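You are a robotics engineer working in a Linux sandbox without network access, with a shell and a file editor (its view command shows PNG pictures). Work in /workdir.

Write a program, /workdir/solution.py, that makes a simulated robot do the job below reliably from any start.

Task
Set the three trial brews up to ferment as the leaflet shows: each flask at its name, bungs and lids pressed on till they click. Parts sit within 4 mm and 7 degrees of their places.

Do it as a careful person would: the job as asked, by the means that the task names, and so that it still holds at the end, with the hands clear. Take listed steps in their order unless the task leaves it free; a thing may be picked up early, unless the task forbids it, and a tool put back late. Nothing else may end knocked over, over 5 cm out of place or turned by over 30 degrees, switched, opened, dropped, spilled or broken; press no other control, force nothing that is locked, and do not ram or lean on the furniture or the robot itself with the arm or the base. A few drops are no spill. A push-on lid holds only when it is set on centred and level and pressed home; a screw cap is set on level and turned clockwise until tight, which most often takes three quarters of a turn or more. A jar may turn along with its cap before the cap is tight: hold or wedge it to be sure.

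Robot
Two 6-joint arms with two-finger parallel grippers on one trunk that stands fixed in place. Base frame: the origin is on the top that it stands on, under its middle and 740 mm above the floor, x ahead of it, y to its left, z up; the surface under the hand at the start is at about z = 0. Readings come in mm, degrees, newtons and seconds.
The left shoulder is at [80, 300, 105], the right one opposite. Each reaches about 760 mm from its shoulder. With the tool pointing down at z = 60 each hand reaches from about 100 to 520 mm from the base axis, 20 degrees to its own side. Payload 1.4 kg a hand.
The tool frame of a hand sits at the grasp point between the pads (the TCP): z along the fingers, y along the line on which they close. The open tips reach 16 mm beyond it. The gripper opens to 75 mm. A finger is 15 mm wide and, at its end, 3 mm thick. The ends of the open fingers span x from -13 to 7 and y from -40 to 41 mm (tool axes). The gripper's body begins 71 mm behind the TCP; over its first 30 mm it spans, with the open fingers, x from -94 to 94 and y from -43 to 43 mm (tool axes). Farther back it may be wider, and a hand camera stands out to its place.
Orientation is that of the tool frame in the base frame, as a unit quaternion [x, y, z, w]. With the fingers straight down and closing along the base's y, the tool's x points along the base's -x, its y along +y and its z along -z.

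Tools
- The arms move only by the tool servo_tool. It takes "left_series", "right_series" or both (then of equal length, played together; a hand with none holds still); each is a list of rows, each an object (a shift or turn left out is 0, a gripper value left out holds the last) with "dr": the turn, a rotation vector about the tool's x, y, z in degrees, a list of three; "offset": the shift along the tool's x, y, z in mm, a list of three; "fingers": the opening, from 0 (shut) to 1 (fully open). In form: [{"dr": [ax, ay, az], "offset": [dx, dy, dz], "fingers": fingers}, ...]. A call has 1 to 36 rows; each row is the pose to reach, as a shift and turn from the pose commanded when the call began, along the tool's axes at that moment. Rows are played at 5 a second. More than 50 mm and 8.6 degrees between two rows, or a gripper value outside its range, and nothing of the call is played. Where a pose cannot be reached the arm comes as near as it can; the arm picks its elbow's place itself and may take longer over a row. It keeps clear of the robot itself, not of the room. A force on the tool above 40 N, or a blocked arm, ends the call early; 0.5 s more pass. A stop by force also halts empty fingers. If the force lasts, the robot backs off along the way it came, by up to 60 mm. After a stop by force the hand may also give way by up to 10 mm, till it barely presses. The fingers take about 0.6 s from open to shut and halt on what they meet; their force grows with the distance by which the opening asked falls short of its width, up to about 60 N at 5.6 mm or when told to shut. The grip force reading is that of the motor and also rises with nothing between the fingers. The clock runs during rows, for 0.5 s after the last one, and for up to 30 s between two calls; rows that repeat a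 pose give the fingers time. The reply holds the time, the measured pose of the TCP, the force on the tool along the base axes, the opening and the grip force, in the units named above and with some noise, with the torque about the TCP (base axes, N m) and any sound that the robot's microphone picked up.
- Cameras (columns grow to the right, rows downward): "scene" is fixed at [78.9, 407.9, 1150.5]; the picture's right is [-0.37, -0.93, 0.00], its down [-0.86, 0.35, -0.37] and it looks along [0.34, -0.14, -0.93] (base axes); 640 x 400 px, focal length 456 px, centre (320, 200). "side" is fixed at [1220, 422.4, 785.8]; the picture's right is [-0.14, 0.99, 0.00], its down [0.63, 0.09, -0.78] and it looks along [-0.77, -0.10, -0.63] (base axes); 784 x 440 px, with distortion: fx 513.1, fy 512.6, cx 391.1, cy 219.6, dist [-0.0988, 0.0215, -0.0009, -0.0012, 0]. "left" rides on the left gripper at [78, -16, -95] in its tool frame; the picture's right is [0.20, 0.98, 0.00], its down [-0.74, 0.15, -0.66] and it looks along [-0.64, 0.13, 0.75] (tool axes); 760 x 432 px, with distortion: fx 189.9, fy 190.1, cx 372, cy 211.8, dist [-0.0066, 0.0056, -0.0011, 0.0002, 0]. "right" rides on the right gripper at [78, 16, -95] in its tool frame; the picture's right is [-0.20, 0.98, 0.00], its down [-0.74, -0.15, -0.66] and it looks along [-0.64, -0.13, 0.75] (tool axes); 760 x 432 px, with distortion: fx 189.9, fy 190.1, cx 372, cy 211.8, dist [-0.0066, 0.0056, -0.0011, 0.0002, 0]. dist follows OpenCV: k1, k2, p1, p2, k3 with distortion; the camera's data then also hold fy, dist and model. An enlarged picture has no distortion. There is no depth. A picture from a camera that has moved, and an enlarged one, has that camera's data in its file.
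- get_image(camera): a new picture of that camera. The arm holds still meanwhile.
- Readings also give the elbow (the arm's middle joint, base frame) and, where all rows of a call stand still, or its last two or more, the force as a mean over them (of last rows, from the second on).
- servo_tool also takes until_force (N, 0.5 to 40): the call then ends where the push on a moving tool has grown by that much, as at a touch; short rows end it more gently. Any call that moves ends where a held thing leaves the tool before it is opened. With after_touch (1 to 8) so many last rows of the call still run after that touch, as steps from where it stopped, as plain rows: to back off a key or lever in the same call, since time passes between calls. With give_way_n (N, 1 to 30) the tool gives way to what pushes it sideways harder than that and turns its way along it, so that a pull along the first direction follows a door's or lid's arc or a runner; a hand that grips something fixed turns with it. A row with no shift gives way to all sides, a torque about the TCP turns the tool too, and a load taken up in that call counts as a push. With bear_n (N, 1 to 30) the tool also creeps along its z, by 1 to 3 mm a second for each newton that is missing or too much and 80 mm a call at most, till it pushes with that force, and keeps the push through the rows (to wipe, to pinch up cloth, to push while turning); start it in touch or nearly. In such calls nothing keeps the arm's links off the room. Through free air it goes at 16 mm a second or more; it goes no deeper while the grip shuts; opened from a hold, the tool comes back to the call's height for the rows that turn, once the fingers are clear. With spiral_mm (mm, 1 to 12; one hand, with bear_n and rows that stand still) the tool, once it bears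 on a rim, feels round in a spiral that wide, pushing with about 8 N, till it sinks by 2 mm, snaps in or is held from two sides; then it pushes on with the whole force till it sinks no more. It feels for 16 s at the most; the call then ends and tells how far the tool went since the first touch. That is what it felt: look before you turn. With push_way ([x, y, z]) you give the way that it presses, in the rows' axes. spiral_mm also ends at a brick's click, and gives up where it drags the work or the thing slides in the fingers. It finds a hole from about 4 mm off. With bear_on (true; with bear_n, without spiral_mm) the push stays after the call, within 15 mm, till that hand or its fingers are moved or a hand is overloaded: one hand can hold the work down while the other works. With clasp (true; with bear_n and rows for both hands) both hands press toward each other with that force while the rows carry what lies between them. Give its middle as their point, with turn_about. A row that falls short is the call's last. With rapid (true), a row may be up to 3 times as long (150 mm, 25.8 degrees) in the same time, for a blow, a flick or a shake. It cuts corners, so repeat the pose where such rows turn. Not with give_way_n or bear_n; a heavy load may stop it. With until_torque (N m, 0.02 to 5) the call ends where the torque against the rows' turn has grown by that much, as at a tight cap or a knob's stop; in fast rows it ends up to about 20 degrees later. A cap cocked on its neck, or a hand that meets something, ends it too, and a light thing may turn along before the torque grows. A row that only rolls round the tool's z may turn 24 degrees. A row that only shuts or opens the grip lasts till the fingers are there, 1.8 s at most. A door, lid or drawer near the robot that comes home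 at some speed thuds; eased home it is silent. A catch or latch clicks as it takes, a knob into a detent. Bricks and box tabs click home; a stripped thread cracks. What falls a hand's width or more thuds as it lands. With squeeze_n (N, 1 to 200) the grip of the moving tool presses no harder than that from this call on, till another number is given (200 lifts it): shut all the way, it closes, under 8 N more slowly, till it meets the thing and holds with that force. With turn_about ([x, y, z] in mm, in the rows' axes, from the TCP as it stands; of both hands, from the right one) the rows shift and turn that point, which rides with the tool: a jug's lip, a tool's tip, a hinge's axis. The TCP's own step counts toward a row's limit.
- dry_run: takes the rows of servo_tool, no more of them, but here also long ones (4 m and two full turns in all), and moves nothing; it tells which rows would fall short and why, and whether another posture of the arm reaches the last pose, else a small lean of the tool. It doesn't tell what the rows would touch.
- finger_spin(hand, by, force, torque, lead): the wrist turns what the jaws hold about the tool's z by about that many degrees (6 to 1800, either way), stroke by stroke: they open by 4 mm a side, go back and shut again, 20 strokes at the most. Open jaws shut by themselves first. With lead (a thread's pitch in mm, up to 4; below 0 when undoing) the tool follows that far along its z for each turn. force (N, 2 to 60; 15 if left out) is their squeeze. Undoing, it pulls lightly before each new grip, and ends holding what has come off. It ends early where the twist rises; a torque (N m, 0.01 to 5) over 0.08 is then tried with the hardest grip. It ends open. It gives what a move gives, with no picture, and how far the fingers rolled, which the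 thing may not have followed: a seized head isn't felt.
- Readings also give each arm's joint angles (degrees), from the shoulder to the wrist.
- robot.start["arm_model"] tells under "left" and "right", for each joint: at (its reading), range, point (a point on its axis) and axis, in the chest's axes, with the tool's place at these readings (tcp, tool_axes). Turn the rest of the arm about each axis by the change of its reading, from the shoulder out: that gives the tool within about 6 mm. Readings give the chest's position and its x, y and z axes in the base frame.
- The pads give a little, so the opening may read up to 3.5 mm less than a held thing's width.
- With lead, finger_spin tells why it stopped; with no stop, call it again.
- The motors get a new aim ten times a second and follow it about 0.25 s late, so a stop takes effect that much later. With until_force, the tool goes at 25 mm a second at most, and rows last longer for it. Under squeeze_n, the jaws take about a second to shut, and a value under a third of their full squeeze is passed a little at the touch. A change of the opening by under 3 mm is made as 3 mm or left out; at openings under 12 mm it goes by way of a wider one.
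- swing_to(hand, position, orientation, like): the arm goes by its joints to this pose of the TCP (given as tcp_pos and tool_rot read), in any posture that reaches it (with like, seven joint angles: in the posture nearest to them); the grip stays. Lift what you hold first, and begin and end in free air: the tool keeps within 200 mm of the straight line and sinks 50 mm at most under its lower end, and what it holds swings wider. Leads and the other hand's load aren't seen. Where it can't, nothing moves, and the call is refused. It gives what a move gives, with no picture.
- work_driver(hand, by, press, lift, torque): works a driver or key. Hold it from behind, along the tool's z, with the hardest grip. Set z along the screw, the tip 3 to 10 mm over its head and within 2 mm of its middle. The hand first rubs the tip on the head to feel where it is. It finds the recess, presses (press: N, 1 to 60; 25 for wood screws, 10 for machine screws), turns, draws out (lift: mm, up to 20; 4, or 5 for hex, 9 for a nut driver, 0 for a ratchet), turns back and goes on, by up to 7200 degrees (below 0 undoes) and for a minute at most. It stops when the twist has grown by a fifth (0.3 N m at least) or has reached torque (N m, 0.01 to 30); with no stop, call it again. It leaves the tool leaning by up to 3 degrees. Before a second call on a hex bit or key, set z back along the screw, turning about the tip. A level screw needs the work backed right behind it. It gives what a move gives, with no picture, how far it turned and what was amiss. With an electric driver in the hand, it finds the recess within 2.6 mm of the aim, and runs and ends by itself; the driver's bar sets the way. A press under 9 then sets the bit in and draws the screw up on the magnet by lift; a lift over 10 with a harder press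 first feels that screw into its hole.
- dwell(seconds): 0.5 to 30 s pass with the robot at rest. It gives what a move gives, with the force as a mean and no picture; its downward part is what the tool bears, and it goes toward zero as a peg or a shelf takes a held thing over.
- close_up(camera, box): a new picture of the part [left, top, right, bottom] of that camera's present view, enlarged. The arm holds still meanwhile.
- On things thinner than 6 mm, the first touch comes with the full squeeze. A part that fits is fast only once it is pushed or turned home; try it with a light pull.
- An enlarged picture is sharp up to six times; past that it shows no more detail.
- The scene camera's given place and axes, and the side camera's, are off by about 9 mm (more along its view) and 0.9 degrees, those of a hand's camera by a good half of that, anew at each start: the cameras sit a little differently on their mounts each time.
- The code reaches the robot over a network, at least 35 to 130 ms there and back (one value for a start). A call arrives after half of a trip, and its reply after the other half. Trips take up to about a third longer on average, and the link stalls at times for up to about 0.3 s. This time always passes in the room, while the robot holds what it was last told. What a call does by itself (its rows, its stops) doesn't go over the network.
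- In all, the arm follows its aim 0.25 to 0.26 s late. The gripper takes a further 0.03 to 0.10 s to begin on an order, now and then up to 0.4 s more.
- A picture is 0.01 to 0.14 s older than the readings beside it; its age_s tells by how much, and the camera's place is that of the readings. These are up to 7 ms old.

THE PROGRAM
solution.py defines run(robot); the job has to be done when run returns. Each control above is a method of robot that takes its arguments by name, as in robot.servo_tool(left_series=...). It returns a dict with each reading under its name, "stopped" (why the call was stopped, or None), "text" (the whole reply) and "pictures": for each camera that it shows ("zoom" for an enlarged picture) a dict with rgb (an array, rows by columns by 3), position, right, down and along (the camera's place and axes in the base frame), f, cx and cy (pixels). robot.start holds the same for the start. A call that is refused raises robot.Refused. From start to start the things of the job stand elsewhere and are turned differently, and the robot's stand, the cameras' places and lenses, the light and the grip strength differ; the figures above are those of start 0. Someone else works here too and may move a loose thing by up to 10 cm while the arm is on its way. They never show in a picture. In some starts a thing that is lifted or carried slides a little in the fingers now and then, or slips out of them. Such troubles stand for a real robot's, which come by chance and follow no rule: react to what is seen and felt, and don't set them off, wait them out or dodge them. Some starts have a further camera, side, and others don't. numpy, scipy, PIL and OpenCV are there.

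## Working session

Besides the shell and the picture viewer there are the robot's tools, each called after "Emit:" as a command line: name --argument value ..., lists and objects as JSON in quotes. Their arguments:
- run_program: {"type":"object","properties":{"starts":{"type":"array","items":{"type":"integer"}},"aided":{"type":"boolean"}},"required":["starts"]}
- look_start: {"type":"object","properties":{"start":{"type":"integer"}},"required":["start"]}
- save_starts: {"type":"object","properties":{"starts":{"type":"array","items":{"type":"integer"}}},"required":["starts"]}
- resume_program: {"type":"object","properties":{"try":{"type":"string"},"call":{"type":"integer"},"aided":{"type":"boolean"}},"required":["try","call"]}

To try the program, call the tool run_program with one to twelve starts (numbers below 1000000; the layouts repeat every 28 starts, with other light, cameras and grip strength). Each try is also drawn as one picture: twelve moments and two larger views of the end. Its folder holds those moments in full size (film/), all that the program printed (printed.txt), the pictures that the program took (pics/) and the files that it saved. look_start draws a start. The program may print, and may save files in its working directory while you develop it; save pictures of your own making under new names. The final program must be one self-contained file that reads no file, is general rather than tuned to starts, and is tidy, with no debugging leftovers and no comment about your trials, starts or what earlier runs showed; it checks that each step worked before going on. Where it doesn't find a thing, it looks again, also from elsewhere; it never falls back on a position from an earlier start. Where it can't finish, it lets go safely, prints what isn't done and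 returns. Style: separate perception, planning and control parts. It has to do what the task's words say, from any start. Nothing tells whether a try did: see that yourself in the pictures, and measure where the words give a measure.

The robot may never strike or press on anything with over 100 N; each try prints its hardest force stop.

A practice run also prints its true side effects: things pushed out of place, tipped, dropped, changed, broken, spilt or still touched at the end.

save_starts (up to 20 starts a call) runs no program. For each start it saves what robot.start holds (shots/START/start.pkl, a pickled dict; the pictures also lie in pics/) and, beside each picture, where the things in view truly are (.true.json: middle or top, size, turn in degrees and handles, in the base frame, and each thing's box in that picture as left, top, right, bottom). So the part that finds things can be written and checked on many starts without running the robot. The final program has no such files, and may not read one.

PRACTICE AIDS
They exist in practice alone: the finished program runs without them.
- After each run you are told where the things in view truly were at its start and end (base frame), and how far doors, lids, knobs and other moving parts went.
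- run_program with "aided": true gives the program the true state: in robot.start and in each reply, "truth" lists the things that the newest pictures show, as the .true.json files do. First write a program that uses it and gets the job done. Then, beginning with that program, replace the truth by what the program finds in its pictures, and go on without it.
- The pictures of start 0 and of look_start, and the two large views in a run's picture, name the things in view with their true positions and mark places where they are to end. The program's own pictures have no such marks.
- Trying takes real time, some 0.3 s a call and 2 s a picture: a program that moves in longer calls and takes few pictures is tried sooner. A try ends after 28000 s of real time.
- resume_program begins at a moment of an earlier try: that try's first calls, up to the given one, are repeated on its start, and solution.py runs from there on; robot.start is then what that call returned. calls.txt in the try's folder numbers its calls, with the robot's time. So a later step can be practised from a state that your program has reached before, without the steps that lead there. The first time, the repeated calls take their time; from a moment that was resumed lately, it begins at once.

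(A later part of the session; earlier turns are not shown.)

```bash
cd /workdir; cat src/f_find.py src/e_eyes.py
```

```text
# ======================================================================================
# PERCEPTION: finding things whose place isn't known
# ======================================================================================

def rim(half_length, half_width, height):
    """Points round a level rectangle."""
    sides = [(x, s * half_width, height) for x in np.linspace(-half_length, half_length, 9) for s in (-1, 1)]
    ends = [(s * half_length, y, height) for y in np.linspace(-0.7, 0.7, 4) * half_width for s in (-1, 1)]
    return np.array(sides + ends)


class Marks:
    """Points in a thing that show its colour, and points just beside it. A round thing's x faces the camera."""

    def __init__(self, material, inside, beside, brightness=(0, 9), oblong=False, bench=0.8):
        """brightness: the least and the most, as a share of the bench's; bench: how much it counts beside it."""
        self.material, self.inside, self.beside = MATERIAL_INDEX[material], np.vstack(inside), np.vstack(beside)
        self.brightness, self.oblong, self.bench = brightness, oblong, bench
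        self.radius = np.hypot(*self.inside[:, :2].T).max()


MARKS = {
    "leaflet": Marks("paper", [rim(203, 90, 4), rim(203, 45, 130), rim(203, 1, 257)],
                     [rim(222, 110, 0), rim(222, 50, 130), rim(210, 0, 282)], (0.4, 9), oblong=True, bench=0),
    "stand": Marks("dark", [rim(192, 30, 20), rim(192, 52, 12)], [rim(216, 72, 12)], (0, 1.15), oblong=True),
    "holder": Marks("wood", [rim(92, 28, 24), rim(60, 28, 10)], [rim(118, 52, 16)], oblong=True),
    "water": Marks("blue", [ring(15, 114), ring(22, 112)], [ring(36, 110, 14)]),
    **{name: Marks(name, [ring(33, 96, 9, 0.45), ring(33, 86, 8, 0.45), ring(33, 20, 4, 0.4)],
                   [ring(48, 10, 8, 0.5), ring(48, 115, 8, 0.5) * (-1, 1, 1)]) for name in BREWS},
    "bung": Marks("red", [ring(10, 27), ring(16, 24)], [ring(29, 20, 14)]),
    "lid": Marks("green", [ring(7, 10), ring(17, 9)], [ring(29, 6, 14)]),
    "float": Marks("yellow", [ring(6, 8, 5), ring(6, 17, 5), ring(6, 26, 5)], [ring(21, 15, 14)]),
}


class Scan:
    """Looks through a whole picture for the colours of things that stand on the bench."""

    AREA = np.stack(np.meshgrid(np.arange(-150, 1050, 7.0), np.arange(-850, 950, 7.0), 0), -1)[:, :, 0]

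    def __init__(self, eyes, camera, ignore=()):
        """Leaves out the robot, and the known things but for those to ignore."""
        self.picture, self.rng = eyes.take(camera), eyes.rng
        self.to_camera, self.eye = inverse(camera.pose), camera.pose[:3, 3]
        self.smooth = cv2.GaussianBlur(self.picture.rgb, (0, 0), 0.6)
        self.bench = likeness(self.smooth, MATERIAL_INDEX["table"])
        brightness = self.smooth.sum(-1)
        self.brightness = brightness / np.median(brightness[self.bench >= min(0.9, self.bench.max())])
        self.covered = np.zeros(brightness.shape, np.uint8)
        hulls, balls = eyes.robot_parts(camera)
        ball = np.vstack([ring(1, 0), ring(0.7, 0.7), ring(0.7, -0.7)])
        for x, y, z, radius in balls:
            self.cover(apply(self.to_camera, radius * ball + (x, y, z)))
        for hull in hulls + [hull for thing in eyes.world.things if thing not in ignore for hull in thing.hulls()]:
            self.cover(apply(self.to_camera, hull.corners))
        self.area = self._bench_area()
        self.tree = KDTree(self.area[:, :2])

    def _bench_area(self):
        """The points of the grid that lie on the bench, in view and not at its very edge."""
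        points = apply(self.to_camera, self.AREA)
        in_view = self.picture.contains(points)
        hue = chroma(self.picture.colours(self.picture.project(points), self.smooth))
        bare = in_view & (np.linalg.norm(hue - MATERIAL_CHROMA[MATERIAL_INDEX["table"]], axis=-1) < 0.04)
        bare = cv2.morphologyEx(np.uint8(bare), cv2.MORPH_OPEN, np.ones((7, 7)), borderValue=0)
        _, labels, stats, _ = cv2.connectedComponentsWithStats(bare)
        sizes = stats[labels, cv2.CC_STAT_AREA] * bare
        bench = np.zeros_like(bare)
        if sizes.any():
            cv2.fillConvexPoly(bench, cv2.convexHull(cv2.findNonZero(np.uint8(sizes > 0.15 * sizes.max()))), 1)
        return self.AREA[in_view & (cv2.erode(bench, np.ones((5, 5))) > 0)]

    def cover(self, corners):
        """Leaves out a convex solid, given in the camera's axes."""
        if corners[:, 2].min() > 15:
            cv2.fillConvexPoly(self.covered, cv2.convexHull(np.int32(self.picture.project(corners).round())), 1)

    def _maps(self, marks):
        """For each pixel: how well it suits the thing, how well its surroundings, and whether it is seen."""
        own = likeness(self.smooth, marks.material) ** 2
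        own *= (self.brightness > marks.brightness[0]) & (self.brightness < marks.brightness[1])
        maps = np.dstack([own, (1 - marks.bench * (1 - self.bench)) * (1 - own), np.ones_like(own)])
        maps[self.covered > 0] = maps[[0, -1]] = maps[:, [0, -1]] = 0
        return np.float32(maps)

    def _sample(self, maps, points, spots):
        """The means of the maps over points, for each spot (x, y, yaw)."""
        placed = np.einsum("nij,mj->nmi", turn(2, spots[:, 2]), points) + spots[:, None] * (1, 1, 0)
        return self.picture.colours(self.picture.project(apply(self.to_camera, placed)), maps).mean(1)

    def _scores(self, maps, marks, spots):
        if not marks.oblong:
            spots[:, 2] = np.arctan2(self.eye[1] - spots[:, 1], self.eye[0] - spots[:, 0])
        inside, beside = self._sample(maps, marks.inside, spots), self._sample(maps, marks.beside, spots)
        scores = inside[:, 0] / (0.3 + 0.7 * inside[:, 2]) * beside[:, 1] / (0.2 + 0.8 * beside[:, 2])
        return scores * np.isfinite(self.tree.query(spots[:, :2], distance_upper_bound=0.4 * marks.radius + 8)[0])

    def candidates(self, kind, most):
        """The likeliest poses of a kind of thing, in the camera's axes and best first."""
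        marks = MARKS[kind]
        maps = self._maps(marks)
        if not len(self.area):
            return []
        seeds = self.area[self._sample(maps, np.array([(0, 0, marks.inside[:, 2].mean())]), self.area)[:, 0] > 0.3]
        if not len(seeds):
            return []
        scatter = np.array([0.3 * marks.radius + 3, 0.3 * marks.radius + 3, 0.5])
        spots = self.rng.choice(seeds, min(8 * len(seeds), 20000 if marks.oblong else 5000))
        spots[:, 2] = self.rng.uniform(0, np.pi, len(spots))
        spots += turn(2, spots[:, 2])[..., 0] * marks.radius * self.rng.uniform(-0.8, 0.8, (len(spots), 1))
        for shrink in (1, 0.6, 0.35, 0.2, 0.1, 0.05, 0):
            scores = self._scores(maps, marks, spots)
            leaders = self._apart(spots, scores, 0.5 * marks.radius + 10, 2 * most + 8)
            best, best_scores = spots[leaders], scores[leaders]
            spots = np.repeat(best, 150 if marks.oblong else 30, axis=0)
            spots = np.vstack([best, spots + shrink * scatter * self.rng.standard_normal(spots.shape)])
        return [self.to_camera @ upright((*best[k, :2], 0), best[k, 2])
                for k in self._apart(best, best_scores, marks.radius + 12, most) if best_scores[k] > 0.12]

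    @staticmethod
    def _apart(spots, scores, apart, most):
        kept, scores = [], scores.copy()
        while len(kept) < most and scores.max() > -1:
            kept.append(int(scores.argmax()))
            scores[np.linalg.norm(spots[:, :2] - spots[kept[-1], :2], axis=1) < apart] = -2
        return kept


class Finder:
    """Puts the things of the job into the world, and finds those again that have left their place."""

    COUNTS = {"stand": 1, "holder": 1, "bung": 3, "lid": 2, "float": 2, "water": 1, "leaflet": 1,
              "plum": 1, "cider": 1, "ginger": 1, "cup": 2, "tube": 1}
    ON_BENCH = spread((60, 60, 0.3), (0.1, 0.1, 30))

    def __init__(self, eyes):
        self.eyes, self.world = eyes, eyes.world

    def missing(self):
        return [kind for kind, count in self.COUNTS.items() if len(self.world.all(kind)) < count]

    def doubt_holder(self):
        """If what stands in the holder wasn't found, the holder may have been mistaken: it is forgotten."""
        if {"cup", "tube"} & set(self.missing()):
            self.world.things = [thing for thing in self.world.things if thing.root.kind != "holder"]

    def search(self, camera, least_view):
        """Adds those of the missing things of which the camera shows at least some share."""
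        scan = Scan(self.eyes, camera)
        for kind in [kind for kind in self.missing() if kind in MARKS]:
            for seen in scan.candidates(kind, self.COUNTS[kind] + 3):
                if kind not in self.missing():
                    break
                found, sighting = self._confirm(camera, kind, camera.pose @ seen, least_view)
                if found in self.missing():
                    thing = self.world.add(Body(found, frame()), self.ON_BENCH)
                    self.world.things.append(thing)
                    self._stand_at(thing, camera, sighting)
                    for hull in thing.shape.hulls:
                        scan.cover(apply(sighting.pose, hull.corners))
        if self.world.all("holder"):
            self._search_holder(camera, self.world.one("holder"))

    def _suits(self, camera, picture, thing, ignore=(), least_view=0.0):
        """From 0 to 1, how well the picture shows a thing's colour in its place; 1 if it can't tell."""
        marks, pose = MARKS[thing.kind], thing.pose
        x, y, z = camera.pose[:3, 3] - pose[:3, 3]
        points = apply(pose if marks.oblong else upright(pose[:3, 3], np.arctan2(y, x)), marks.inside)
        shown = camera.sees(points) & ~self.eyes.hidden_test(camera, ignore)(thing, points)
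        if shown.mean() <= least_view or marks.radius * picture.focal[0] < 2 * np.linalg.norm((x, y, z)):
            return 1.0
        colours = picture.colours(picture.project(apply(inverse(camera.pose), points[shown]))[None])
        return likeness(colours, marks.material).mean()

    def strayed(self, camera, picture):
        """The things on the bench whose colour is missing where the picture should show it."""
        return [thing for thing in self.world.things if thing.parent is None and thing.kind in MARKS
                and thing.kind != "leaflet" and self._suits(camera, picture, thing, least_view=0.6) < 0.35]

    def find_again(self, thing, camera):
        """Looks for a thing on the bench, beginning near where it was."""
        if thing.kind not in MARKS:
            return False
        riders = [other for other in self.world.things if thing in (other, other.root)]
        found = [camera.pose @ seen for seen in Scan(self.eyes, camera, riders).candidates(thing.kind, 4)]
        for pose in sorted(found, key=lambda pose: np.linalg.norm(pose[:2, 3] - thing.pose[:2, 3])):
            kind, sighting = self._confirm(camera, thing.kind, pose, 0.4, riders)
            if kind == thing.kind:
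                self._stand_at(thing, camera, sighting)
                return True
        return False

    def _stand_at(self, thing, camera, sighting):
        pose = camera.pose @ sighting.pose
        self.world.reset(thing, upright(pose[:3, 3] * (1, 1, 0), yaw_of(pose)), None, self.ON_BENCH)
        self.eyes.believe(camera, thing, sighting)

    def _occupied(self, kind, pose, ignore=()):
        foot = apply(pose, SHAPES[kind].middle * (1, 1, 0) + (0, 0, 6))
        return any(hull.distance(foot) < 0 for thing in self.world.things if thing not in ignore
                   and thing.kind != "leaflet" for hull in thing.hulls())

    def _fit(self, camera, picture, kind, pose, sigmas, ignore=()):
        hidden, view = self.eyes.hidden_test(camera, ignore), camera.pose
        return EdgeFit(picture, SHAPES[kind], inverse(view) @ pose, np.diag(sigmas ** 2),
                       lambda points: hidden(None, apply(view, points)), self.eyes.rng).best()

    def _confirm(self, camera, kind, pose, least_view, ignore=()):
        """What a close-up shows where a kind of thing seems to stand: its kind and sighting, or (None, None)."""
        slack = 4 + 0.1 * MARKS[kind].radius
        box = camera.box_round(apply(pose, SHAPES[kind].corners), 3 * slack)
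        if (box is None or self._occupied(kind, pose, ignore)
                or self.eyes.in_view(camera, Body(kind, pose), ignore) < least_view):
            return None, None
        picture, sigmas = self.eyes.take(camera, box), spread((slack, slack, 10), (1.2, 1.2, 4))
        if kind in BREWS:
            kind = max(BREWS, key=lambda name: self._suits(camera, picture, Body(name, pose), ignore))
        fits = [self._fit(camera, picture, kind, pose @ upright((0, 0, 0), yaw), sigmas, ignore)
                for yaw in ((0, np.pi) if MARKS[kind].oblong else (0,))]
        fits = [(kind, sighting) for sighting in fits if sighting and sighting.quality > Eyes.GOOD
                and not self._occupied(kind, camera.pose @ sighting.pose, ignore)]
        return max(fits, key=lambda fit: fit[1].quality, default=(None, None))

    def _search_holder(self, camera, holder):
        """The cups stand in their seats, and the tube in its socket, turned any way."""
        wanted = [("cup", [upright(seat)]) for seat in CUP_SEATS]
        wanted.append(("tube", [upright(TUBE_SEAT, yaw) for yaw in np.arange(12) * np.pi / 6]))
        for kind, guesses in wanted:
            if any(np.linalg.norm(thing.local[:3, 3] - guesses[0][:3, 3]) < 20 for thing in self.world.all(kind)):
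                continue
            corners = np.concatenate([apply(holder.pose @ guess, SHAPES[kind].corners) for guess in guesses])
            picture = self.eyes.close_up(camera, [holder], corners)
            if picture is None:
                continue
            fits = [self._fit(camera, picture, kind, holder.pose @ guess, spread(2.5, (1.5, 1.5, 12)))
                    for guess in guesses]
            best = max(filter(None, fits), key=lambda fit: fit.quality * min(fit.count, 70), default=None)
            if best is not None and best.quality > Eyes.GOOD:
                local = upright(guesses[0][:3, 3], yaw_of(inverse(holder.pose) @ camera.pose @ best.pose))
                thing = self.world.add(Body(kind, local, holder), spread((0.7, 0.7, 0.5), (1, 1, 5)))
                self.world.things.append(thing)
                self.eyes.believe(camera, thing, best)


# ======================================================================================
# PERCEPTION: taking pictures and reading things from them
# ======================================================================================

class Camera(Body):
    """A fixed camera, or one that rides on a hand."""

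    def __init__(self, name, data, hand):
        self.lens = Picture(data)
        self.mount = self.lens.pose if hand is None else inverse(hand.kinematics.forward(hand.read)) @ self.lens.pose
        self.balance = np.ones(3)
        super().__init__(name, self.mount, hand)

    def sees(self, points):
        return self.lens.contains(apply(inverse(self.pose), points))

    def box_round(self, points, margin):
        """The part of the view that holds these points, with a margin in mm; None if it has none of them."""
        points = apply(inverse(self.pose), points)
        points = points[points[:, 2] > 15]
        if not self.lens.contains(points).any():
            return None
        pixels, pad = self.lens.project(points), margin * self.lens.focal / points[:, 2:]
        low, high = np.maximum((pixels - pad).min(0), 0), np.minimum((pixels + pad).max(0), self.lens.size)
        half = np.maximum(high - low, self.lens.size / 6) / 2
        middle = np.clip((low + high) / 2, half, self.lens.size - half)
        return [int(v) for v in (*(middle - half), *(middle + half))]


class Group:
    """Several bodies as one shape, in the axes of the first."""

    def __init__(self, bodies, hidden):
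        self.bodies, self.hidden = bodies, hidden
        self.poses = [inverse(bodies[0].pose) @ body.pose for body in bodies]

    def outline(self, eye):
        parts = []
        for body, pose in zip(self.bodies, self.poses):
            part = body.shape.outline(apply(inverse(pose), eye))
            part = part.pick(part.seen & ~self.hidden(body, apply(body.pose, part.points)))
            parts.append(Outline(apply(pose, part.points), part.tangents @ pose[:3, :3].T,
                                 part.inward @ pose[:3, :3].T, part.inner, part.outer, True))
        return Outline.join(parts)


class Eyes:
    """Takes pictures and feeds what they show into the world's filter."""

    GOOD = 0.42          # the share of a thing's edges that must be found
    ENOUGH = {"bung": 0.46, "float": 0.5, "lid": 0.42, "cup": 0.48, **dict.fromkeys(VESSELS, 0.36)}

    def __init__(self, link, world):
        self.link, self.world = link, world
        self.rng = np.random.default_rng(0)
        self.cameras = {}
        for name in link.start["pictures"]:
            hand, data = world.hands.get(name), link.call("get_image", camera=name)["pictures"][name]
            doubt = spread((3, 3, 6), 0.5) if hand else spread((6, 6, 12), 0.8)
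            self.cameras[name] = world.add(Camera(name, data, hand), doubt)
        self.fixed = [camera for camera in self.cameras.values() if camera.parent is None]
        self.overhead = min(self.fixed, key=lambda camera: camera.pose[2, 2])

    def take(self, camera, box=None):
        if box is None:
            data = self.link.call("get_image", camera=camera.kind)["pictures"][camera.kind]
        else:
            data = self.link.call("close_up", camera=camera.kind, box=box)["pictures"]["zoom"]
        picture, hand = Picture(data, camera.balance), camera.parent
        if hand is not None:
            read = hand.kinematics.inverse(picture.pose @ inverse(camera.mount))
            if np.abs(read - hand.read).max() < 1.5 * DEG:
                self.world.set_posture(hand, read)
        return picture

    # ---------------------------------------------------------------- what hides what

    def robot_parts(self, camera):
        """The robot as hulls and balls, less what lies round this camera."""
        hulls, balls = list(MAST), []
        for hand in self.world.hands.values():
            pose = hand.pose
            hulls += [hull.moved(pose) for hull in finger_hulls(hand.opening) + [GRIPPER_BODY]]
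            hulls += foot_hulls(hand.kinematics)
            balls.append(hand.balls(hand.posture))
            if camera.parent is not hand:
                own = camera_balls(hand.kinematics)
                balls.append(np.c_[apply(pose, own[:, :3]), own[:, 3]])
        return hulls, np.concatenate(balls)

    def hidden_test(self, camera, ignore=()):
        """A function that tells which points of a body the camera can't see for other things."""
        eye = camera.pose[:3, 3]
        robot_hulls, balls = self.robot_parts(camera)
        things = {thing: thing.hulls() for thing in self.world.things if thing not in ignore}
        margin = 0.5 if camera.parent else 3.0

        def hidden(body, points):
            length = np.linalg.norm(points - eye, axis=1)
            rays = (points - eye) / length[:, None]
            along = np.clip(rays @ (balls[:, :3] - eye).T, 0, length[:, None])
            out = (np.linalg.norm(eye + along[..., None] * rays[:, None] - balls[:, :3], axis=2) < balls[:, 3]).any(1)
            for hull in robot_hulls:
                out |= hull.hides(points, eye, margin)
            for thing, hulls in things.items():
                if thing is not body:
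                    touching = body is not None and (thing is body.parent or thing.parent is body)
                    for hull in hulls:
                        out |= hull.hides(points, eye, -0.3 if touching else 1.0)
            return out

        return hidden

    def in_view(self, camera, body, ignore=()):
        """The share of a body's edges that the camera would see now."""
        outline = body.shape.outline(apply(inverse(body.pose), camera.pose[:3, 3]))
        points = apply(body.pose, outline.points[outline.seen])
        return np.mean(camera.sees(points) & ~self.hidden_test(camera, ignore)(body, points)) if len(points) else 0

    # ---------------------------------------------------------------- measuring

    def sight(self, camera, picture, body, shape=None, slack=spread(0.4, 0.4)):
        """Fits a body to a picture, without believing it yet."""
        expected, _ = self.world.relation(body, camera)
        covariance = self.world.doubt(body, camera) + np.diag(slack ** 2)
        test, pose = self.hidden_test(camera), camera.pose

        def hidden(points):
            return np.zeros(len(points), bool) if shape else test(body, apply(pose, points))

        fits = [EdgeFit(picture, looks, expected, covariance, hidden, self.rng).best()
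                for looks in ([shape] if shape else body.looks)]
        return max(filter(None, fits), key=lambda fit: fit.quality, default=None)

    def believe(self, camera, body, sighting, floor=None):
        """Takes a sighting in, with the errors that a picture has beyond its noise."""
        middle = np.zeros(3) if body.shape is None else body.shape.middle
        ray = apply(inverse(sighting.pose), np.zeros(3)) - middle
        errors = np.diag((spread(0.15, 0.35) if floor is None else floor) ** 2)
        errors[:3, :3] += np.outer(ray, ray) * 0.003 ** 2
        about_middle = adjoint(frame(middle))
        errors = about_middle @ errors @ about_middle.T
        information = np.linalg.solve(np.eye(6) + sighting.information @ errors, sighting.information)
        return self.world.observe(body, camera, sighting.pose, information, sighting.twist, limit=6.5)

    def measure(self, camera, picture, body):
        """Measures a body where it is thought to be, if it shows plainly."""
        sighting = self.sight(camera, picture, body)
        return sighting is not None and sighting.quality > 0.5 and self.believe(camera, body, sighting)

    def track(self, camera, picture, body, slack):
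        """Measures a body that may have shifted by about slack since it was last seen."""
        near = self.sight(camera, picture, body)
        far = self.sight(camera, picture, body, slack=np.maximum(slack, spread(2.5, 1)))
        known, enough = near.quality if near else 0, self.ENOUGH.get(body.kind, self.GOOD)
        if known > enough and (far is None or far.quality < known + 0.08) and self.believe(camera, body, near):
            return True
        if far is None or far.quality < max(enough, self.GOOD):
            return False
        self.world.loosen(body, slack)
        if camera.parent is not None and not body.held:
            self.world.shake(camera.parent)
        return self.believe(camera, body, far)

    def close_up(self, camera, bodies, points=None):
        """A picture that just holds these bodies, or these points on them."""
        if points is None:
            points = np.concatenate([apply(body.pose, body.shape.corners) for body in bodies])
        doubt = max(np.sqrt(np.diag(self.world.doubt(body, camera))[:3].max()) for body in bodies)
        box = camera.box_round(points, 5 + 2.5 * doubt)
        return None if box is None else self.take(camera, box)

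    def look(self, camera, bodies, slack=None):
        """Measures in one close-up those of the bodies that are in view; gives those that were seen."""
        bodies = [body for body in bodies if self.in_view(camera, body) > 0.15]
        picture = self.close_up(camera, bodies) if bodies else None
        return [body for body in bodies if picture is not None
                and self.track(camera, picture, body, body.slack if slack is None else slack)]

    def look_round(self, camera, picture):
        """Measures the things that stand in the camera's whole view, which calibrates it and its arm."""
        eye = camera.pose[:3, 3]
        near = [thing for thing in self.world.things if thing.kind != "leaflet" and not thing.held
                and thing.shape.size / np.linalg.norm(apply(thing.pose, thing.shape.middle) - eye) > 0.1
                and self.in_view(camera, thing) > 0.3]
        near.sort(key=lambda thing: -thing.shape.size)
        if near and np.diag(self.world.doubt(near[0], camera))[3:].max() > DEG ** 2:
            sighting = self.sight(camera, picture, near[0], Group(near, self.hidden_test(camera)))
            if sighting is None or sighting.quality < 0.35:
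                return []
            self.believe(camera, near[0], sighting, spread(3, 0.7))
        return [thing for thing in near if self.measure(camera, picture, thing)]

    def sees_float(self, camera, cup):
        """Whether a float shows in a cup's mouth; None if the camera can't look in."""
        if not self.look(camera, [cup]):
            return None
        eye, top = apply(inverse(cup.pose), camera.pose[:3, 3]), FLOAT_SEAT[2] + SHAPES["float"].height
        points = np.vstack([ring(2, top), ring(5, top)])
        at_rim = points + (eye - points) * (cup.shape.height - top) / (eye[2] - top)
        points = apply(cup.pose, points[np.hypot(at_rim[:, 0], at_rim[:, 1]) < 12])
        lids = [thing for thing in self.world.things if thing.parent is cup]
        points = points[~self.hidden_test(camera, lids)(cup, points)]
        if len(points) < 5:
            return None
        picture = self.close_up(camera, [cup])
        colours = picture.colours(picture.project(apply(inverse(camera.pose), points))[None])
        return bool(likeness(colours, MATERIAL_INDEX["yellow"]).mean() > 0.4)

    # ---------------------------------------------------------------- setting the cameras up

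    def balance_colours(self, camera, picture):
        """Takes out the camera's colour cast, judging by the bench between the robot's feet and ahead."""
        points = self.rng.uniform((60, -350, 0), (560, 500, 0), (4000, 3))
        points = points[camera.sees(points)]
        points = points[~self.hidden_test(camera)(None, points)] if self.world.things else points
        if len(points) < 50:
            return
        colours = picture.colours(picture.project(apply(inverse(camera.pose), points))[None])[0]
        bench = np.array(MATERIALS["table"][0], float)
        miss = np.linalg.norm(chroma(colours) - chroma(bench), axis=1)
        colour = np.median(colours[miss <= np.percentile(miss, 40)], axis=0)
        for _ in range(3):
            colour = np.median(colours[np.linalg.norm(chroma(colours) - chroma(colour), axis=1) < 0.04], axis=0)
        gain = bench / colour
        camera.balance = camera.balance * np.clip(gain / gain.mean(), 0.75, 1.33)

    def find_fingers(self, camera):
        """Measures how a hand camera sits, from the open fingers in its picture."""
        hand, shape = camera.parent, open_fingers_shape()
        picture = self.take(camera, camera.box_round(apply(hand.pose, shape.corners), 10))
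        expected, _ = self.world.relation(hand, camera)
        sighting = EdgeFit(picture, shape, expected, self.world.doubt(hand, camera),
                           lambda points: np.zeros(len(points), bool), self.rng).best()
        return sighting is not None and sighting.quality > 0.55 and self.believe(camera, hand, sighting, spread(0.5, 0.8))
```

```bash
cd /workdir; cat src/i_control.py src/j_handle.py
```

```text
# ======================================================================================
# CONTROL: moving a soft arm exactly
# ======================================================================================

class Stopped(Failure):
    """The robot ended a move early."""


class Arm:
    """Drives one arm. Goals are true poses; the commands lead them by what friction and load take away."""

    ROW_SHIFT, ROW_TURN, ROWS = 50.0, 8.6 * DEG, 36
    MOST_LEAD = 9.5 * DEG          # a large joint that trails its command by more counts as blocked
    READING_WEIGHTS = 1 / np.array([0.1, 0.1, 0.1, 0.001, 0.001, 0.001]) ** 2

    def __init__(self, link, world, side):
        self.link, self.world, self.side = link, world, side
        self.hand = world.hands[side]
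        self.kinematics = self.hand.kinematics
        self.push = np.zeros(3)          # the force that the tool is to exert
        self.bias = np.zeros(6)          # what the last approaches fell short by
        self.in_step = False             # whether the commanded pose is known exactly
        self._read(link.start)
        self.hand.command, self.hand.home = self.hand.read, self.hand.pose[:3, 3]

    def _read(self, reply):
        """The joint angles are coarse; the tool's pose sharpens them."""
        posture = self.kinematics.from_reading(reply[self.side + "_joint angles"])
        tool, jacobian = self.kinematics.forward(posture), self.kinematics.jacobian(posture)
        turned = Rotation.from_quat(reply[self.side + "_tool_rot"]) * Rotation.from_matrix(tool[:3, :3].T)
        miss = np.r_[reply[self.side + "_tcp_pos"] - tool[:3, 3], turned.as_rotvec()]
        weighted = jacobian.T * self.READING_WEIGHTS
        step = np.linalg.solve(weighted @ jacobian + np.eye(6) / (0.04 * DEG) ** 2, weighted @ miss)
        self.world.set_posture(self.hand, posture + step)
        self.hand.opening, self.grip_force = reply[self.side + "_width"], reply[self.side + "_finger_force"]

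    def synchronise(self):
        """Makes the robot's commanded pose, from which rows are counted, a known one. Needs free air."""
        if self.in_step:
            return
        posture = self._commands([self.hand.posture], [np.zeros(6)])[0]
        tool = self.kinematics.forward(posture)
        self._read(self.link.call("swing_to", hand=self.side, position=tool[:3, 3].tolist(),
                                  orientation=Rotation.from_matrix(tool[:3, :3]).as_quat().tolist(),
                                  like=self.kinematics.to_reading(posture)))
        self.hand.command, self.in_step = posture, True

    def _commands(self, postures, ways):
        """What to command to have true postures, with the joints moving the given ways (-1 to 1)."""
        commands = []
        for posture, way in zip(postures, ways):
            lag = self.kinematics.lag_for(posture, self.push)
            lag += way * self.kinematics.friction(posture, lag) + self.bias
            commands.append(posture - self.hand.departure(posture - self.hand.errors[0], lag) + lag)
        return np.clip(commands, self.kinematics.low + 0.3 * DEG, self.kinematics.high - 0.3 * DEG)

    def _row_lengths(self, postures):
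        """The steps between postures, as shares of the longest row."""
        tools = self.kinematics.forward(postures)
        shifts = np.linalg.norm(np.diff(tools[:, :3, 3], axis=0), axis=1)
        turns = Rotation.from_matrix(tools[:-1, :3, :3].transpose(0, 2, 1) @ tools[1:, :3, :3]).magnitude()
        return np.maximum(shifts / self.ROW_SHIFT, turns / self.ROW_TURN)

    def _play(self, commands, fingers=None, **options):
        path = np.vstack([self.hand.command, commands])
        path = np.concatenate([np.linspace(a, b, int(length / 0.9) + 2)[1:]
                               for (a, b), length in zip(itertools.pairwise(path), self._row_lengths(path))])
        for batch in np.array_split(path, 1 + (len(path) - 1) // self.ROWS):
            twists = [frame_to_twist(inverse(self.kinematics.forward(self.hand.command)) @ tool)
                      for tool in self.kinematics.forward(batch)]
            rows = [{"offset": twist[:3].tolist(), "dr": np.degrees(twist[3:]).tolist()} for twist in twists]
            if fingers is not None:
                rows = [{**row, "fingers": fingers} for row in rows]
            reply = self.link.call("servo_tool", **{self.side + "_series": rows}, **options)
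            self.hand.command = batch[-1]
            self._read(reply)
            if reply["stopped"]:
                self.hand.command, self.bias, self.in_step = self.hand.read, np.zeros(6), False
                raise Stopped(reply["stopped"])
            short = re.search(r"out of reach\D*(\d+)(.*)", reply["text"])
            if short:
                self.hand.command, self.bias, self.in_step = batch[int(short[1]) - 1], np.zeros(6), False
                self.world.berth = min(self.world.berth + 6 * ("meet" in short[2]), 18)
                raise Stopped(short[0])

    def _move(self, postures, ways):
        """An arm that ends a call far from its command counts as blocked, so under a load the lead that
        overcame friction is taken back at the end."""
        if self.push[2] > 0:
            postures, ways = [*postures, postures[-1], postures[-1]], [*ways, ways[-1], 0]
        self._play(self._commands(postures, ways))

    def _postures(self, poses):
        postures = self.hand.posture_for(poses)
        if np.any(self.hand.room(postures) < -2 * DEG):
            raise Failure("the arm can't reach there")
        return postures

    def follow_postures(self, postures, pace):
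        """Goes from where the arm is through true postures, easing in and out. pace: share of the longest row."""
        postures = np.vstack([self.hand.posture, postures])
        along = np.r_[0, np.cumsum(self._row_lengths(postures) + 1e-9)]
        count = int(along[-1] / pace) + 5
        if self.push[2] > 0:
            count = min(count, max(self.ROWS - 6, int(along[-1] / 0.8)))
        steps = np.minimum(np.minimum(np.arange(count) + 1, count - 0.5 - np.arange(count)), 4)
        marks = np.cumsum(steps) * along[-1] / steps.sum()
        rows, before = (np.array([np.interp(at, along, joint) for joint in postures.T]).T for at in (marks, marks - 0.2))
        self._move(rows, np.tanh((rows - before) / (0.15 * DEG)))

    def follow(self, poses, pace):
        self.bias = np.zeros(6)
        self.follow_postures(self._postures(poses), pace)

    def glide(self, goal, pace=0.15):
        """Goes straight to a pose."""
        start = self.hand.pose
        twist = frame_to_twist(inverse(start) @ goal)
        shares = np.linspace(0, 1, int(np.linalg.norm(twist[:3]) / 8) + 2)[1:]
        self.follow_postures(self._postures(np.array([start @ twist_to_frame(s * twist) for s in shares])), pace)

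    def back_off(self, shift, pace):
        """Goes straight by a shift, leaning the tool no more than the joints need."""
        start, postures = self.hand.pose, []
        leaned = frame(start[:3, 3], start[:3, :3] @ turn(1, np.array(sorted(range(-60, 61), key=abs)) * DEG))
        room = self.hand.room(self.hand.posture)
        for distance in np.linspace(0, np.linalg.norm(shift), 30)[1:]:
            choices = self.hand.posture_for(shifted(leaned, distance * unit(shift)))
            postures += list(choices[self.hand.room(choices) > min(room + 0.03 * DEG * distance, 2 * DEG)][:1])
        if not postures:
            raise Failure("the arm can't back off")
        self.follow_postures(postures, pace)

    def come_in(self, goal, start):
        """Backs off and brings every joint up to its goal from one side, so that friction acts as foreseen."""
        end, begin = self._postures(np.array([goal, start]))
        way = np.where(np.abs(end - begin) > 0.2 * DEG, np.sign(end - begin), 1)
        run = way * np.maximum(np.abs(end - begin), 0.7 * DEG)
        postures = end - run * np.array([1, 1, 0.75, 0.5, 0.3, 0.15, 0.05, 0])[:, None]
        self._move(postures, [np.sign(postures[0] - self.hand.posture)] * 2 + [way] * 6)
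        self.bias += 0.6 * np.clip(end - self.hand.posture, -1.5 * DEG, 1.5 * DEG)

    def bear(self, push, goal=None, rows=3):
        """Changes the force that the tool exerts, while it stays where it is or at a goal.

        The force grows over several calls, lest the robot take the arm for blocked.
        """
        posture = self.hand.posture if goal is None else self._postures(goal)
        self.push = push / max(np.abs(self.kinematics.lag_for(posture, push)[:3]).max() / self.MOST_LEAD, 1)
        command = self._commands([posture], [np.zeros(6)])[0]
        self.world.shake(self.hand)
        lead_before, lead = self._row_lengths(np.array([self.hand.command, self.hand.read, command]))
        with contextlib.suppress(Stopped):
            for aim in np.linspace(self.hand.command, command, max(int((lead - lead_before) / 0.95), 0) + 2)[1:-1]:
                self._ramp(aim, rows)
        self._ramp(command, rows)

    def _ramp(self, command, rows):
        self._play(np.vstack([np.linspace(self.hand.command, command, rows + 1)[1:], command]))

    def _at_rest(self, rows):
        """Rows that keep the arm where it is, even when the gripper shakes its friction loose."""
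        self.bias = np.zeros(6)
        return self._commands([self.hand.posture] * rows, np.zeros((rows, 6)))

    def open(self, width):
        for _ in range(3):
            if abs(width - self.hand.opening) > 3:
                with contextlib.suppress(Stopped):
                    self._play(self._at_rest(5), fingers=float(np.clip(width / OPEN, 0, 1)))

    def shut(self, squeeze):
        for _ in range(3):
            self._play(self._at_rest(10), fingers=0.0, squeeze_n=squeeze)
            if self.grip_force > 0.5 * squeeze:
                return


# ======================================================================================
# CONTROL: taking, placing and pressing, guided by the cameras
# ======================================================================================

class Lost(Failure):
    """A thing isn't where it was thought to be."""

    def __init__(self, thing):
        super().__init__(f"the {thing.kind} isn't where it was")
        self.thing = thing


class Handler:
    """Handles things with one arm."""

    # Pushes, as shares of the force that clicks, with twists in degrees: to get a thing in, and home.
    EASING = [(0.3, 0), (0.4, 4), (0.45, -4)]
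    PRESSING = [(0.4, 0), (0.7, 0), (0.95, 0), (1, 5), (1.05, -5), (1.1, 6), (1.1, -6),
                (0.4, 0), (0.9, 0), (1.1, 6), (1.15, -6), (1.18, 7)]
    SETTLING = [(2, 0), (5, 2), (8, -2), (11, 0)]          # the same in N, for what only has to slide down
    AIMS = (0, 1.5, -1.5, 0, 3, -3)
    SEEN_NEARER = {"bung": 1.0}          # how much nearer than its opening the hand's camera sees a centred thing
    SLIPPED = spread(8, 12)

    def __init__(self, arm, finder, planner):
        self.arm, self.finder, self.planner = arm, finder, planner
        self.eyes, self.world, self.hand = finder.eyes, arm.world, arm.hand
        self.camera = self.eyes.cameras[arm.side]
        self.refuge = None          # while the hand is among things: a pose in free air straight behind it
        self.origin = None          # the seat that the held thing came from
        self.clicks = 0             # how many had been heard when it was taken

    @property
    def load(self):
        return self.world.carried(self.hand)

    @property
    def clicked(self):
        """Whether there has been a click since the last thing was taken."""
        return self.arm.link.clicks > self.clicks

    # ---------------------------------------------------------------- looking

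    def look_about(self, camera):
        """Calibrates by the things in view, and sees to it that none of them has been moved."""
        picture = self.eyes.take(camera)
        seen = self.eyes.look_round(camera, picture)
        for thing in self.finder.strayed(camera, picture):
            if thing not in seen and not self.eyes.look(camera, [thing]):
                was = thing.pose
                if self.finder.find_again(thing, self.eyes.overhead) and np.abs(thing.pose - was)[:2, 3].max() > 8:
                    raise Failure(f"the {thing.kind} has been moved")

    def watch(self, *bodies):
        """Measures bodies with the hand's camera, or else with another."""
        for camera in (self.camera, *self.eyes.fixed):
            seen = self.eyes.look(camera, bodies)
            bodies = [body for body in bodies if body not in seen]
        for body in bodies:
            if not (body.held and self.eyes.look(self.camera, [body], self.SLIPPED)):
                raise Lost(body)

    # ---------------------------------------------------------------- through the air

    def withdraw(self):
        """Goes back to free air."""
        refuge, self.refuge = self.refuge, None
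        if refuge is not None:
            self.arm.bias = np.zeros(6)
            try:
                self.arm.glide(refuge)
            except Failure:
                self.arm.back_off((refuge - self.hand.pose)[:3, 3], 0.15)
        self.arm.synchronise()

    def _router(self):
        load = None if self.load is None else apply(self.load.local, self.load.shape.skin)
        sway = 0 if self.load is not None and self.load.kind in VESSELS else 25 * DEG
        return Router(Clearance(self.world, self.hand, self.hand.opening, load=load), self.eyes.rng, sway)

    def travel(self, goal, short=0, lift=0):
        """Goes through free air to a goal, or stops short of it by so many steps; first straight up by lift."""
        self.withdraw()
        router = self._router()
        corners = [router.stance(self.hand.pose)] * bool(lift) + [*router.way(shifted(self.hand.pose, lift * UP), goal)]
        stances = np.concatenate([router.line(a, b, 8)[1:] for a, b in itertools.pairwise(corners)])
        if len(stances) > 1.5 * short:
            self.arm.follow(router.poses(stances[:len(stances) - short]), 0.7 if router.sway else 0.45)

    def approach(self, goal):
        """Goes to where a function says, asking it again after a look from near by."""
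        self.look_about(self.eyes.overhead)
        self.travel(goal(), short=10)
        self.look_about(self.camera)
        self.travel(goal())
        self.look_about(self.camera)

    def park(self, bearing, lift=0):
        """Draws the hand in, high up, as near to a bearing (counted outwards) as there is room."""
        self.withdraw()
        router = self._router()
        spots, lean = [(220, 310), (320, 330), (400, 330), (400, 260)], (42 * DEG, 0)
        if self.load is not None:
            spots, lean = [(460, 230), (460, 290), (460, 350), *spots[::-1]], tool_angles(self.hand.pose)[1:]
        stances = np.array([(self.hand.kinematics.sign * (bearing + change * DEG), *spot, 0, *lean)
                            for change in sorted(range(-120, 121, 10), key=abs) for spot in spots])
        poses = router.poses(stances)
        gaps, room = router.clearance.judge(poses)
        free = poses[(gaps > 30) & (room > 4 * DEG)]
        if not len(free):
            raise Failure("there is no room to park the arm")
        if lift or np.linalg.norm((free[0] - self.hand.pose)[:3, 3]) > 25:
            self.travel(free[0], lift=lift)

    # ---------------------------------------------------------------- taking

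    def take(self, thing, grip):
        hold = HOLDS[thing.kind]
        self.withdraw()
        self.arm.open(hold.opening)
        self.approach(lambda: shifted(grip.at(thing.pose), grip.away))
        self.watch(thing)
        self.refuge = self.hand.pose
        self.arm.glide(shifted(grip.at(thing.pose), 0.35 * grip.away))
        for allowed in (2, 2, 2.5, 3, 4):
            goal = grip.at(thing.pose)
            self.arm.come_in(goal, shifted(goal, 0.25 * grip.away))
            self.watch(thing)
            if np.linalg.norm((grip.at(thing.pose) - self.hand.pose)[:3, 3]) < allowed:
                self._grasp(thing, hold)
                return self._draw_in() if thing.kind in BREWS and not self.origin.base else self._lift(grip)
        raise Failure(f"the hand doesn't get to the {thing.kind}")

    def _grasp(self, thing, hold):
        self.origin, self.clicks = present_seat(thing), self.arm.link.clicks
        self.arm.shut(hold.squeeze)
        self.world.attach(thing, self.hand)
        self.world.loosen(thing, spread((1.5, 1.5, 0.7), (1, 1, 3)))
        if not self.has_hold() or not self.eyes.look(self.camera, [thing]):
            self.world.attach(thing, self.origin.base)
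            self.arm.open(hold.opening)
            raise Lost(thing)
        self.arm.push = hold.weight * UP

    def _draw_in(self):
        """Lifts a heavy thing and brings it nearer at one go, since the arm can't rest with it far out."""
        x, y, _ = self.hand.pose[:3, 3] - self.hand.kinematics.base
        self.refuge = None
        self.park(self.hand.kinematics.sign * np.arctan2(y, x), lift=self.origin.hover + 6)
        self.watch(self.load)

    def _lift(self, grip):
        """Draws the held thing out of its seat in steps, keeping it centred, till it is seen to be clear."""
        thing, seat, self.arm.bias = self.load, self.origin, np.zeros(6)
        self.refuge = shifted(self.hand.pose, (seat.hover + 15) * UP)
        for height in [*np.arange(16, seat.mouth, 16), seat.hover, seat.hover + 10, seat.hover + 25]:
            self.arm.glide(grip.over(seat, height))
            self.eyes.look(self.camera, seat.bases)
            self.watch(thing)
            if seat.height(thing) > seat.hover - 8:
                self.refuge = None
                return
        raise Failure(f"the {thing.kind} doesn't come out")

    def has_hold(self):
        width = HOLDS[self.load.kind].width
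        return 0.7 * width - 3 < self.hand.opening < width + 4

    # ---------------------------------------------------------------- placing

    def put(self, seat):
        """Sets the held thing on a seat and lets go."""
        thing = self.load
        grips = self.planner.leaving(self.hand, thing, seat)
        if grips.score.max() < 0:
            raise Failure(f"the {thing.kind} can't be set down as it is held")
        grip = grips.best(thing)
        self.approach(lambda: grip.over(seat, seat.hover + 4))
        try:
            aimed = self._enter(seat, grip)
            if seat.press:
                self._fasten(aimed, grips.sweep(thing))
        except Failure:
            if not self.clicked:
                raise
        self._let_go(seat, grips.nearest(thing, self.hand.pose))

    def confirm(self, thing, seat):
        """Draws the hand back, and makes sure that a thing sits on its seat, unless it has dropped out of sight."""
        self.withdraw()
        if not seat.drop:
            self.watch(*seat.bases, thing)
            if not seat.holds(thing) or (seat.press and not self.clicked):
                raise Failure(f"the {thing.kind} doesn't sit as it should")
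            self.world.settle(thing, seat)

    def _enter(self, seat, grip):
        """Gets the thing into its opening, trying nearer and farther, which a camera tells worst. Gives the aim."""
        thing, ahead = self.load, turn(2, grip.heading)[:, 0]
        for camera in self.eyes.fixed:
            self.eyes.look(camera, [*seat.bases, thing])
        for shift in self.AIMS:
            aimed = seat.aimed((shift - self.SEEN_NEARER.get(thing.kind, 0)) * ahead)
            self.watch(*seat.bases, thing)
            self._align(aimed, grip)
            self.refuge = grip.over(seat, seat.hover + 4)
            if self._lower(aimed, grip):
                return aimed
            self._relieve()
            self.withdraw()
        raise Failure(f"the {thing.kind} catches on the way in")

    def _align(self, seat, grip):
        """Brings the thing's tips to rest just above their openings."""
        thing, margin = self.load, 14.0
        for allowed in (0.7, 0.7, 0.8, 0.9, 1.1, 1.3, 1.6, 2.0):
            height = seat.mouth + margin
            self.arm.come_in(grip.over(seat, height), grip.over(seat, height + 10))
            self.watch(*seat.bases, thing)
            margin = min(6 + abs(seat.height(thing) - height), 14)
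            misses = (seat.offsets(thing) - seat.course(height))[:, :2]
            if margin < 8.5 and np.linalg.norm(misses, axis=1).max() < allowed + seat.leeway:
                return
        raise Failure(f"the {thing.kind} doesn't come to rest over its place")

    def _lower(self, seat, grip):
        """Tells whether the thing went in."""
        thing = self.load
        top = seat.height(thing)
        for height in np.linspace(top, seat.rest, int((top - seat.rest) / 12) + 2)[1:]:
            self.arm.glide(grip.over(seat, height), 0.08)
            self.eyes.look(self.camera, [*seat.bases, thing])
            if seat.height(thing) > max(height + 5, seat.inside):
                return False
        if seat.press:
            return any(self._push(seat, grip, share * seat.press, twist) or seat.height(thing) < 0.6 * seat.mouth
                       for share, twist in self.EASING)
        for force, twist in self.SETTLING * (not seat.rest):
            self._push(seat, grip, force, twist)
            if seat.height(thing) < (1.5 if seat.base else 4):
                break
        return seat.height(thing) < seat.rest + 5

    def _push(self, seat, grip, force, twist):
        """Presses on the thing, keeping it centred and level. Tells whether it has clicked."""
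        thing, self.arm.bias = self.load, np.zeros(6)
        if not self.clicked:
            with contextlib.suppress(Stopped):
                self.arm.bear(-force * UP, grip.over(seat, max(seat.height(thing), 0), twist * DEG))
            self.eyes.look(self.camera, [*seat.bases, thing])
        return self.clicked

    def _fasten(self, seat, grips):
        """Presses till it clicks. A thing may not take hold as it is turned, so each of the grips is tried."""
        thing, tried = self.load, []
        for grip in grips:
            if tried:
                self._relieve()
                self.arm.glide(grip.over(seat, seat.height(thing) + 2.5), 0.25)
                self.refuge = grip.over(seat, seat.hover + 4)
                self.eyes.look(self.camera, [*seat.bases, thing])
            for share, twist in self.PRESSING * (grip.heading not in tried):
                if self._push(seat, grip, share * seat.press, twist):
                    return
                if seat.height(thing) < 1.5 and share >= seat.sure:
                    break
            tried.append(grip.heading)

    def _relieve(self):
        if self.arm.push[2] < 0:
            self.arm.bear(0 * UP, rows=4)

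    def _let_go(self, seat, grip):
        thing = self.load
        with contextlib.suppress(Stopped):
            self.arm.bear(0 * UP, rows=5)
        self.arm.open(HOLDS[thing.kind].opening)
        self.world.attach(thing, seat.base)
        place = seat.local if seat.drop else shifted(thing.local, -seat.height(thing) * UP)
        self.world.reset(thing, place, seat.base, spread(2, 2))
        self.refuge = shifted(self.hand.pose, grip.away)

    def put_aside(self):
        """Sets a held thing back where it came from, or else on the bench."""
        thing = self.load
        if thing is None:
            return None
        for seat in [self.origin] + self.planner.bench_seats(thing, [self.hand])[:20]:
            if self.planner.leaving(self.hand, thing, seat).score.max() >= 0:
                self.put(seat)
                return self.confirm(thing, seat)
        raise Failure(f"there is no place to set the {thing.kind} down")

    def notice_drop(self):
        """If the fingers have lost what they held, it is taken to be on the bench below; gives it."""
        thing = self.load
        if thing is None or self.has_hold():
            return None
        self.world.reset(thing, upright(thing.pose[:3, 3] * (1, 1, 0)), None, Finder.ON_BENCH)
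        self.arm.push = np.zeros(3)
        return thing
```

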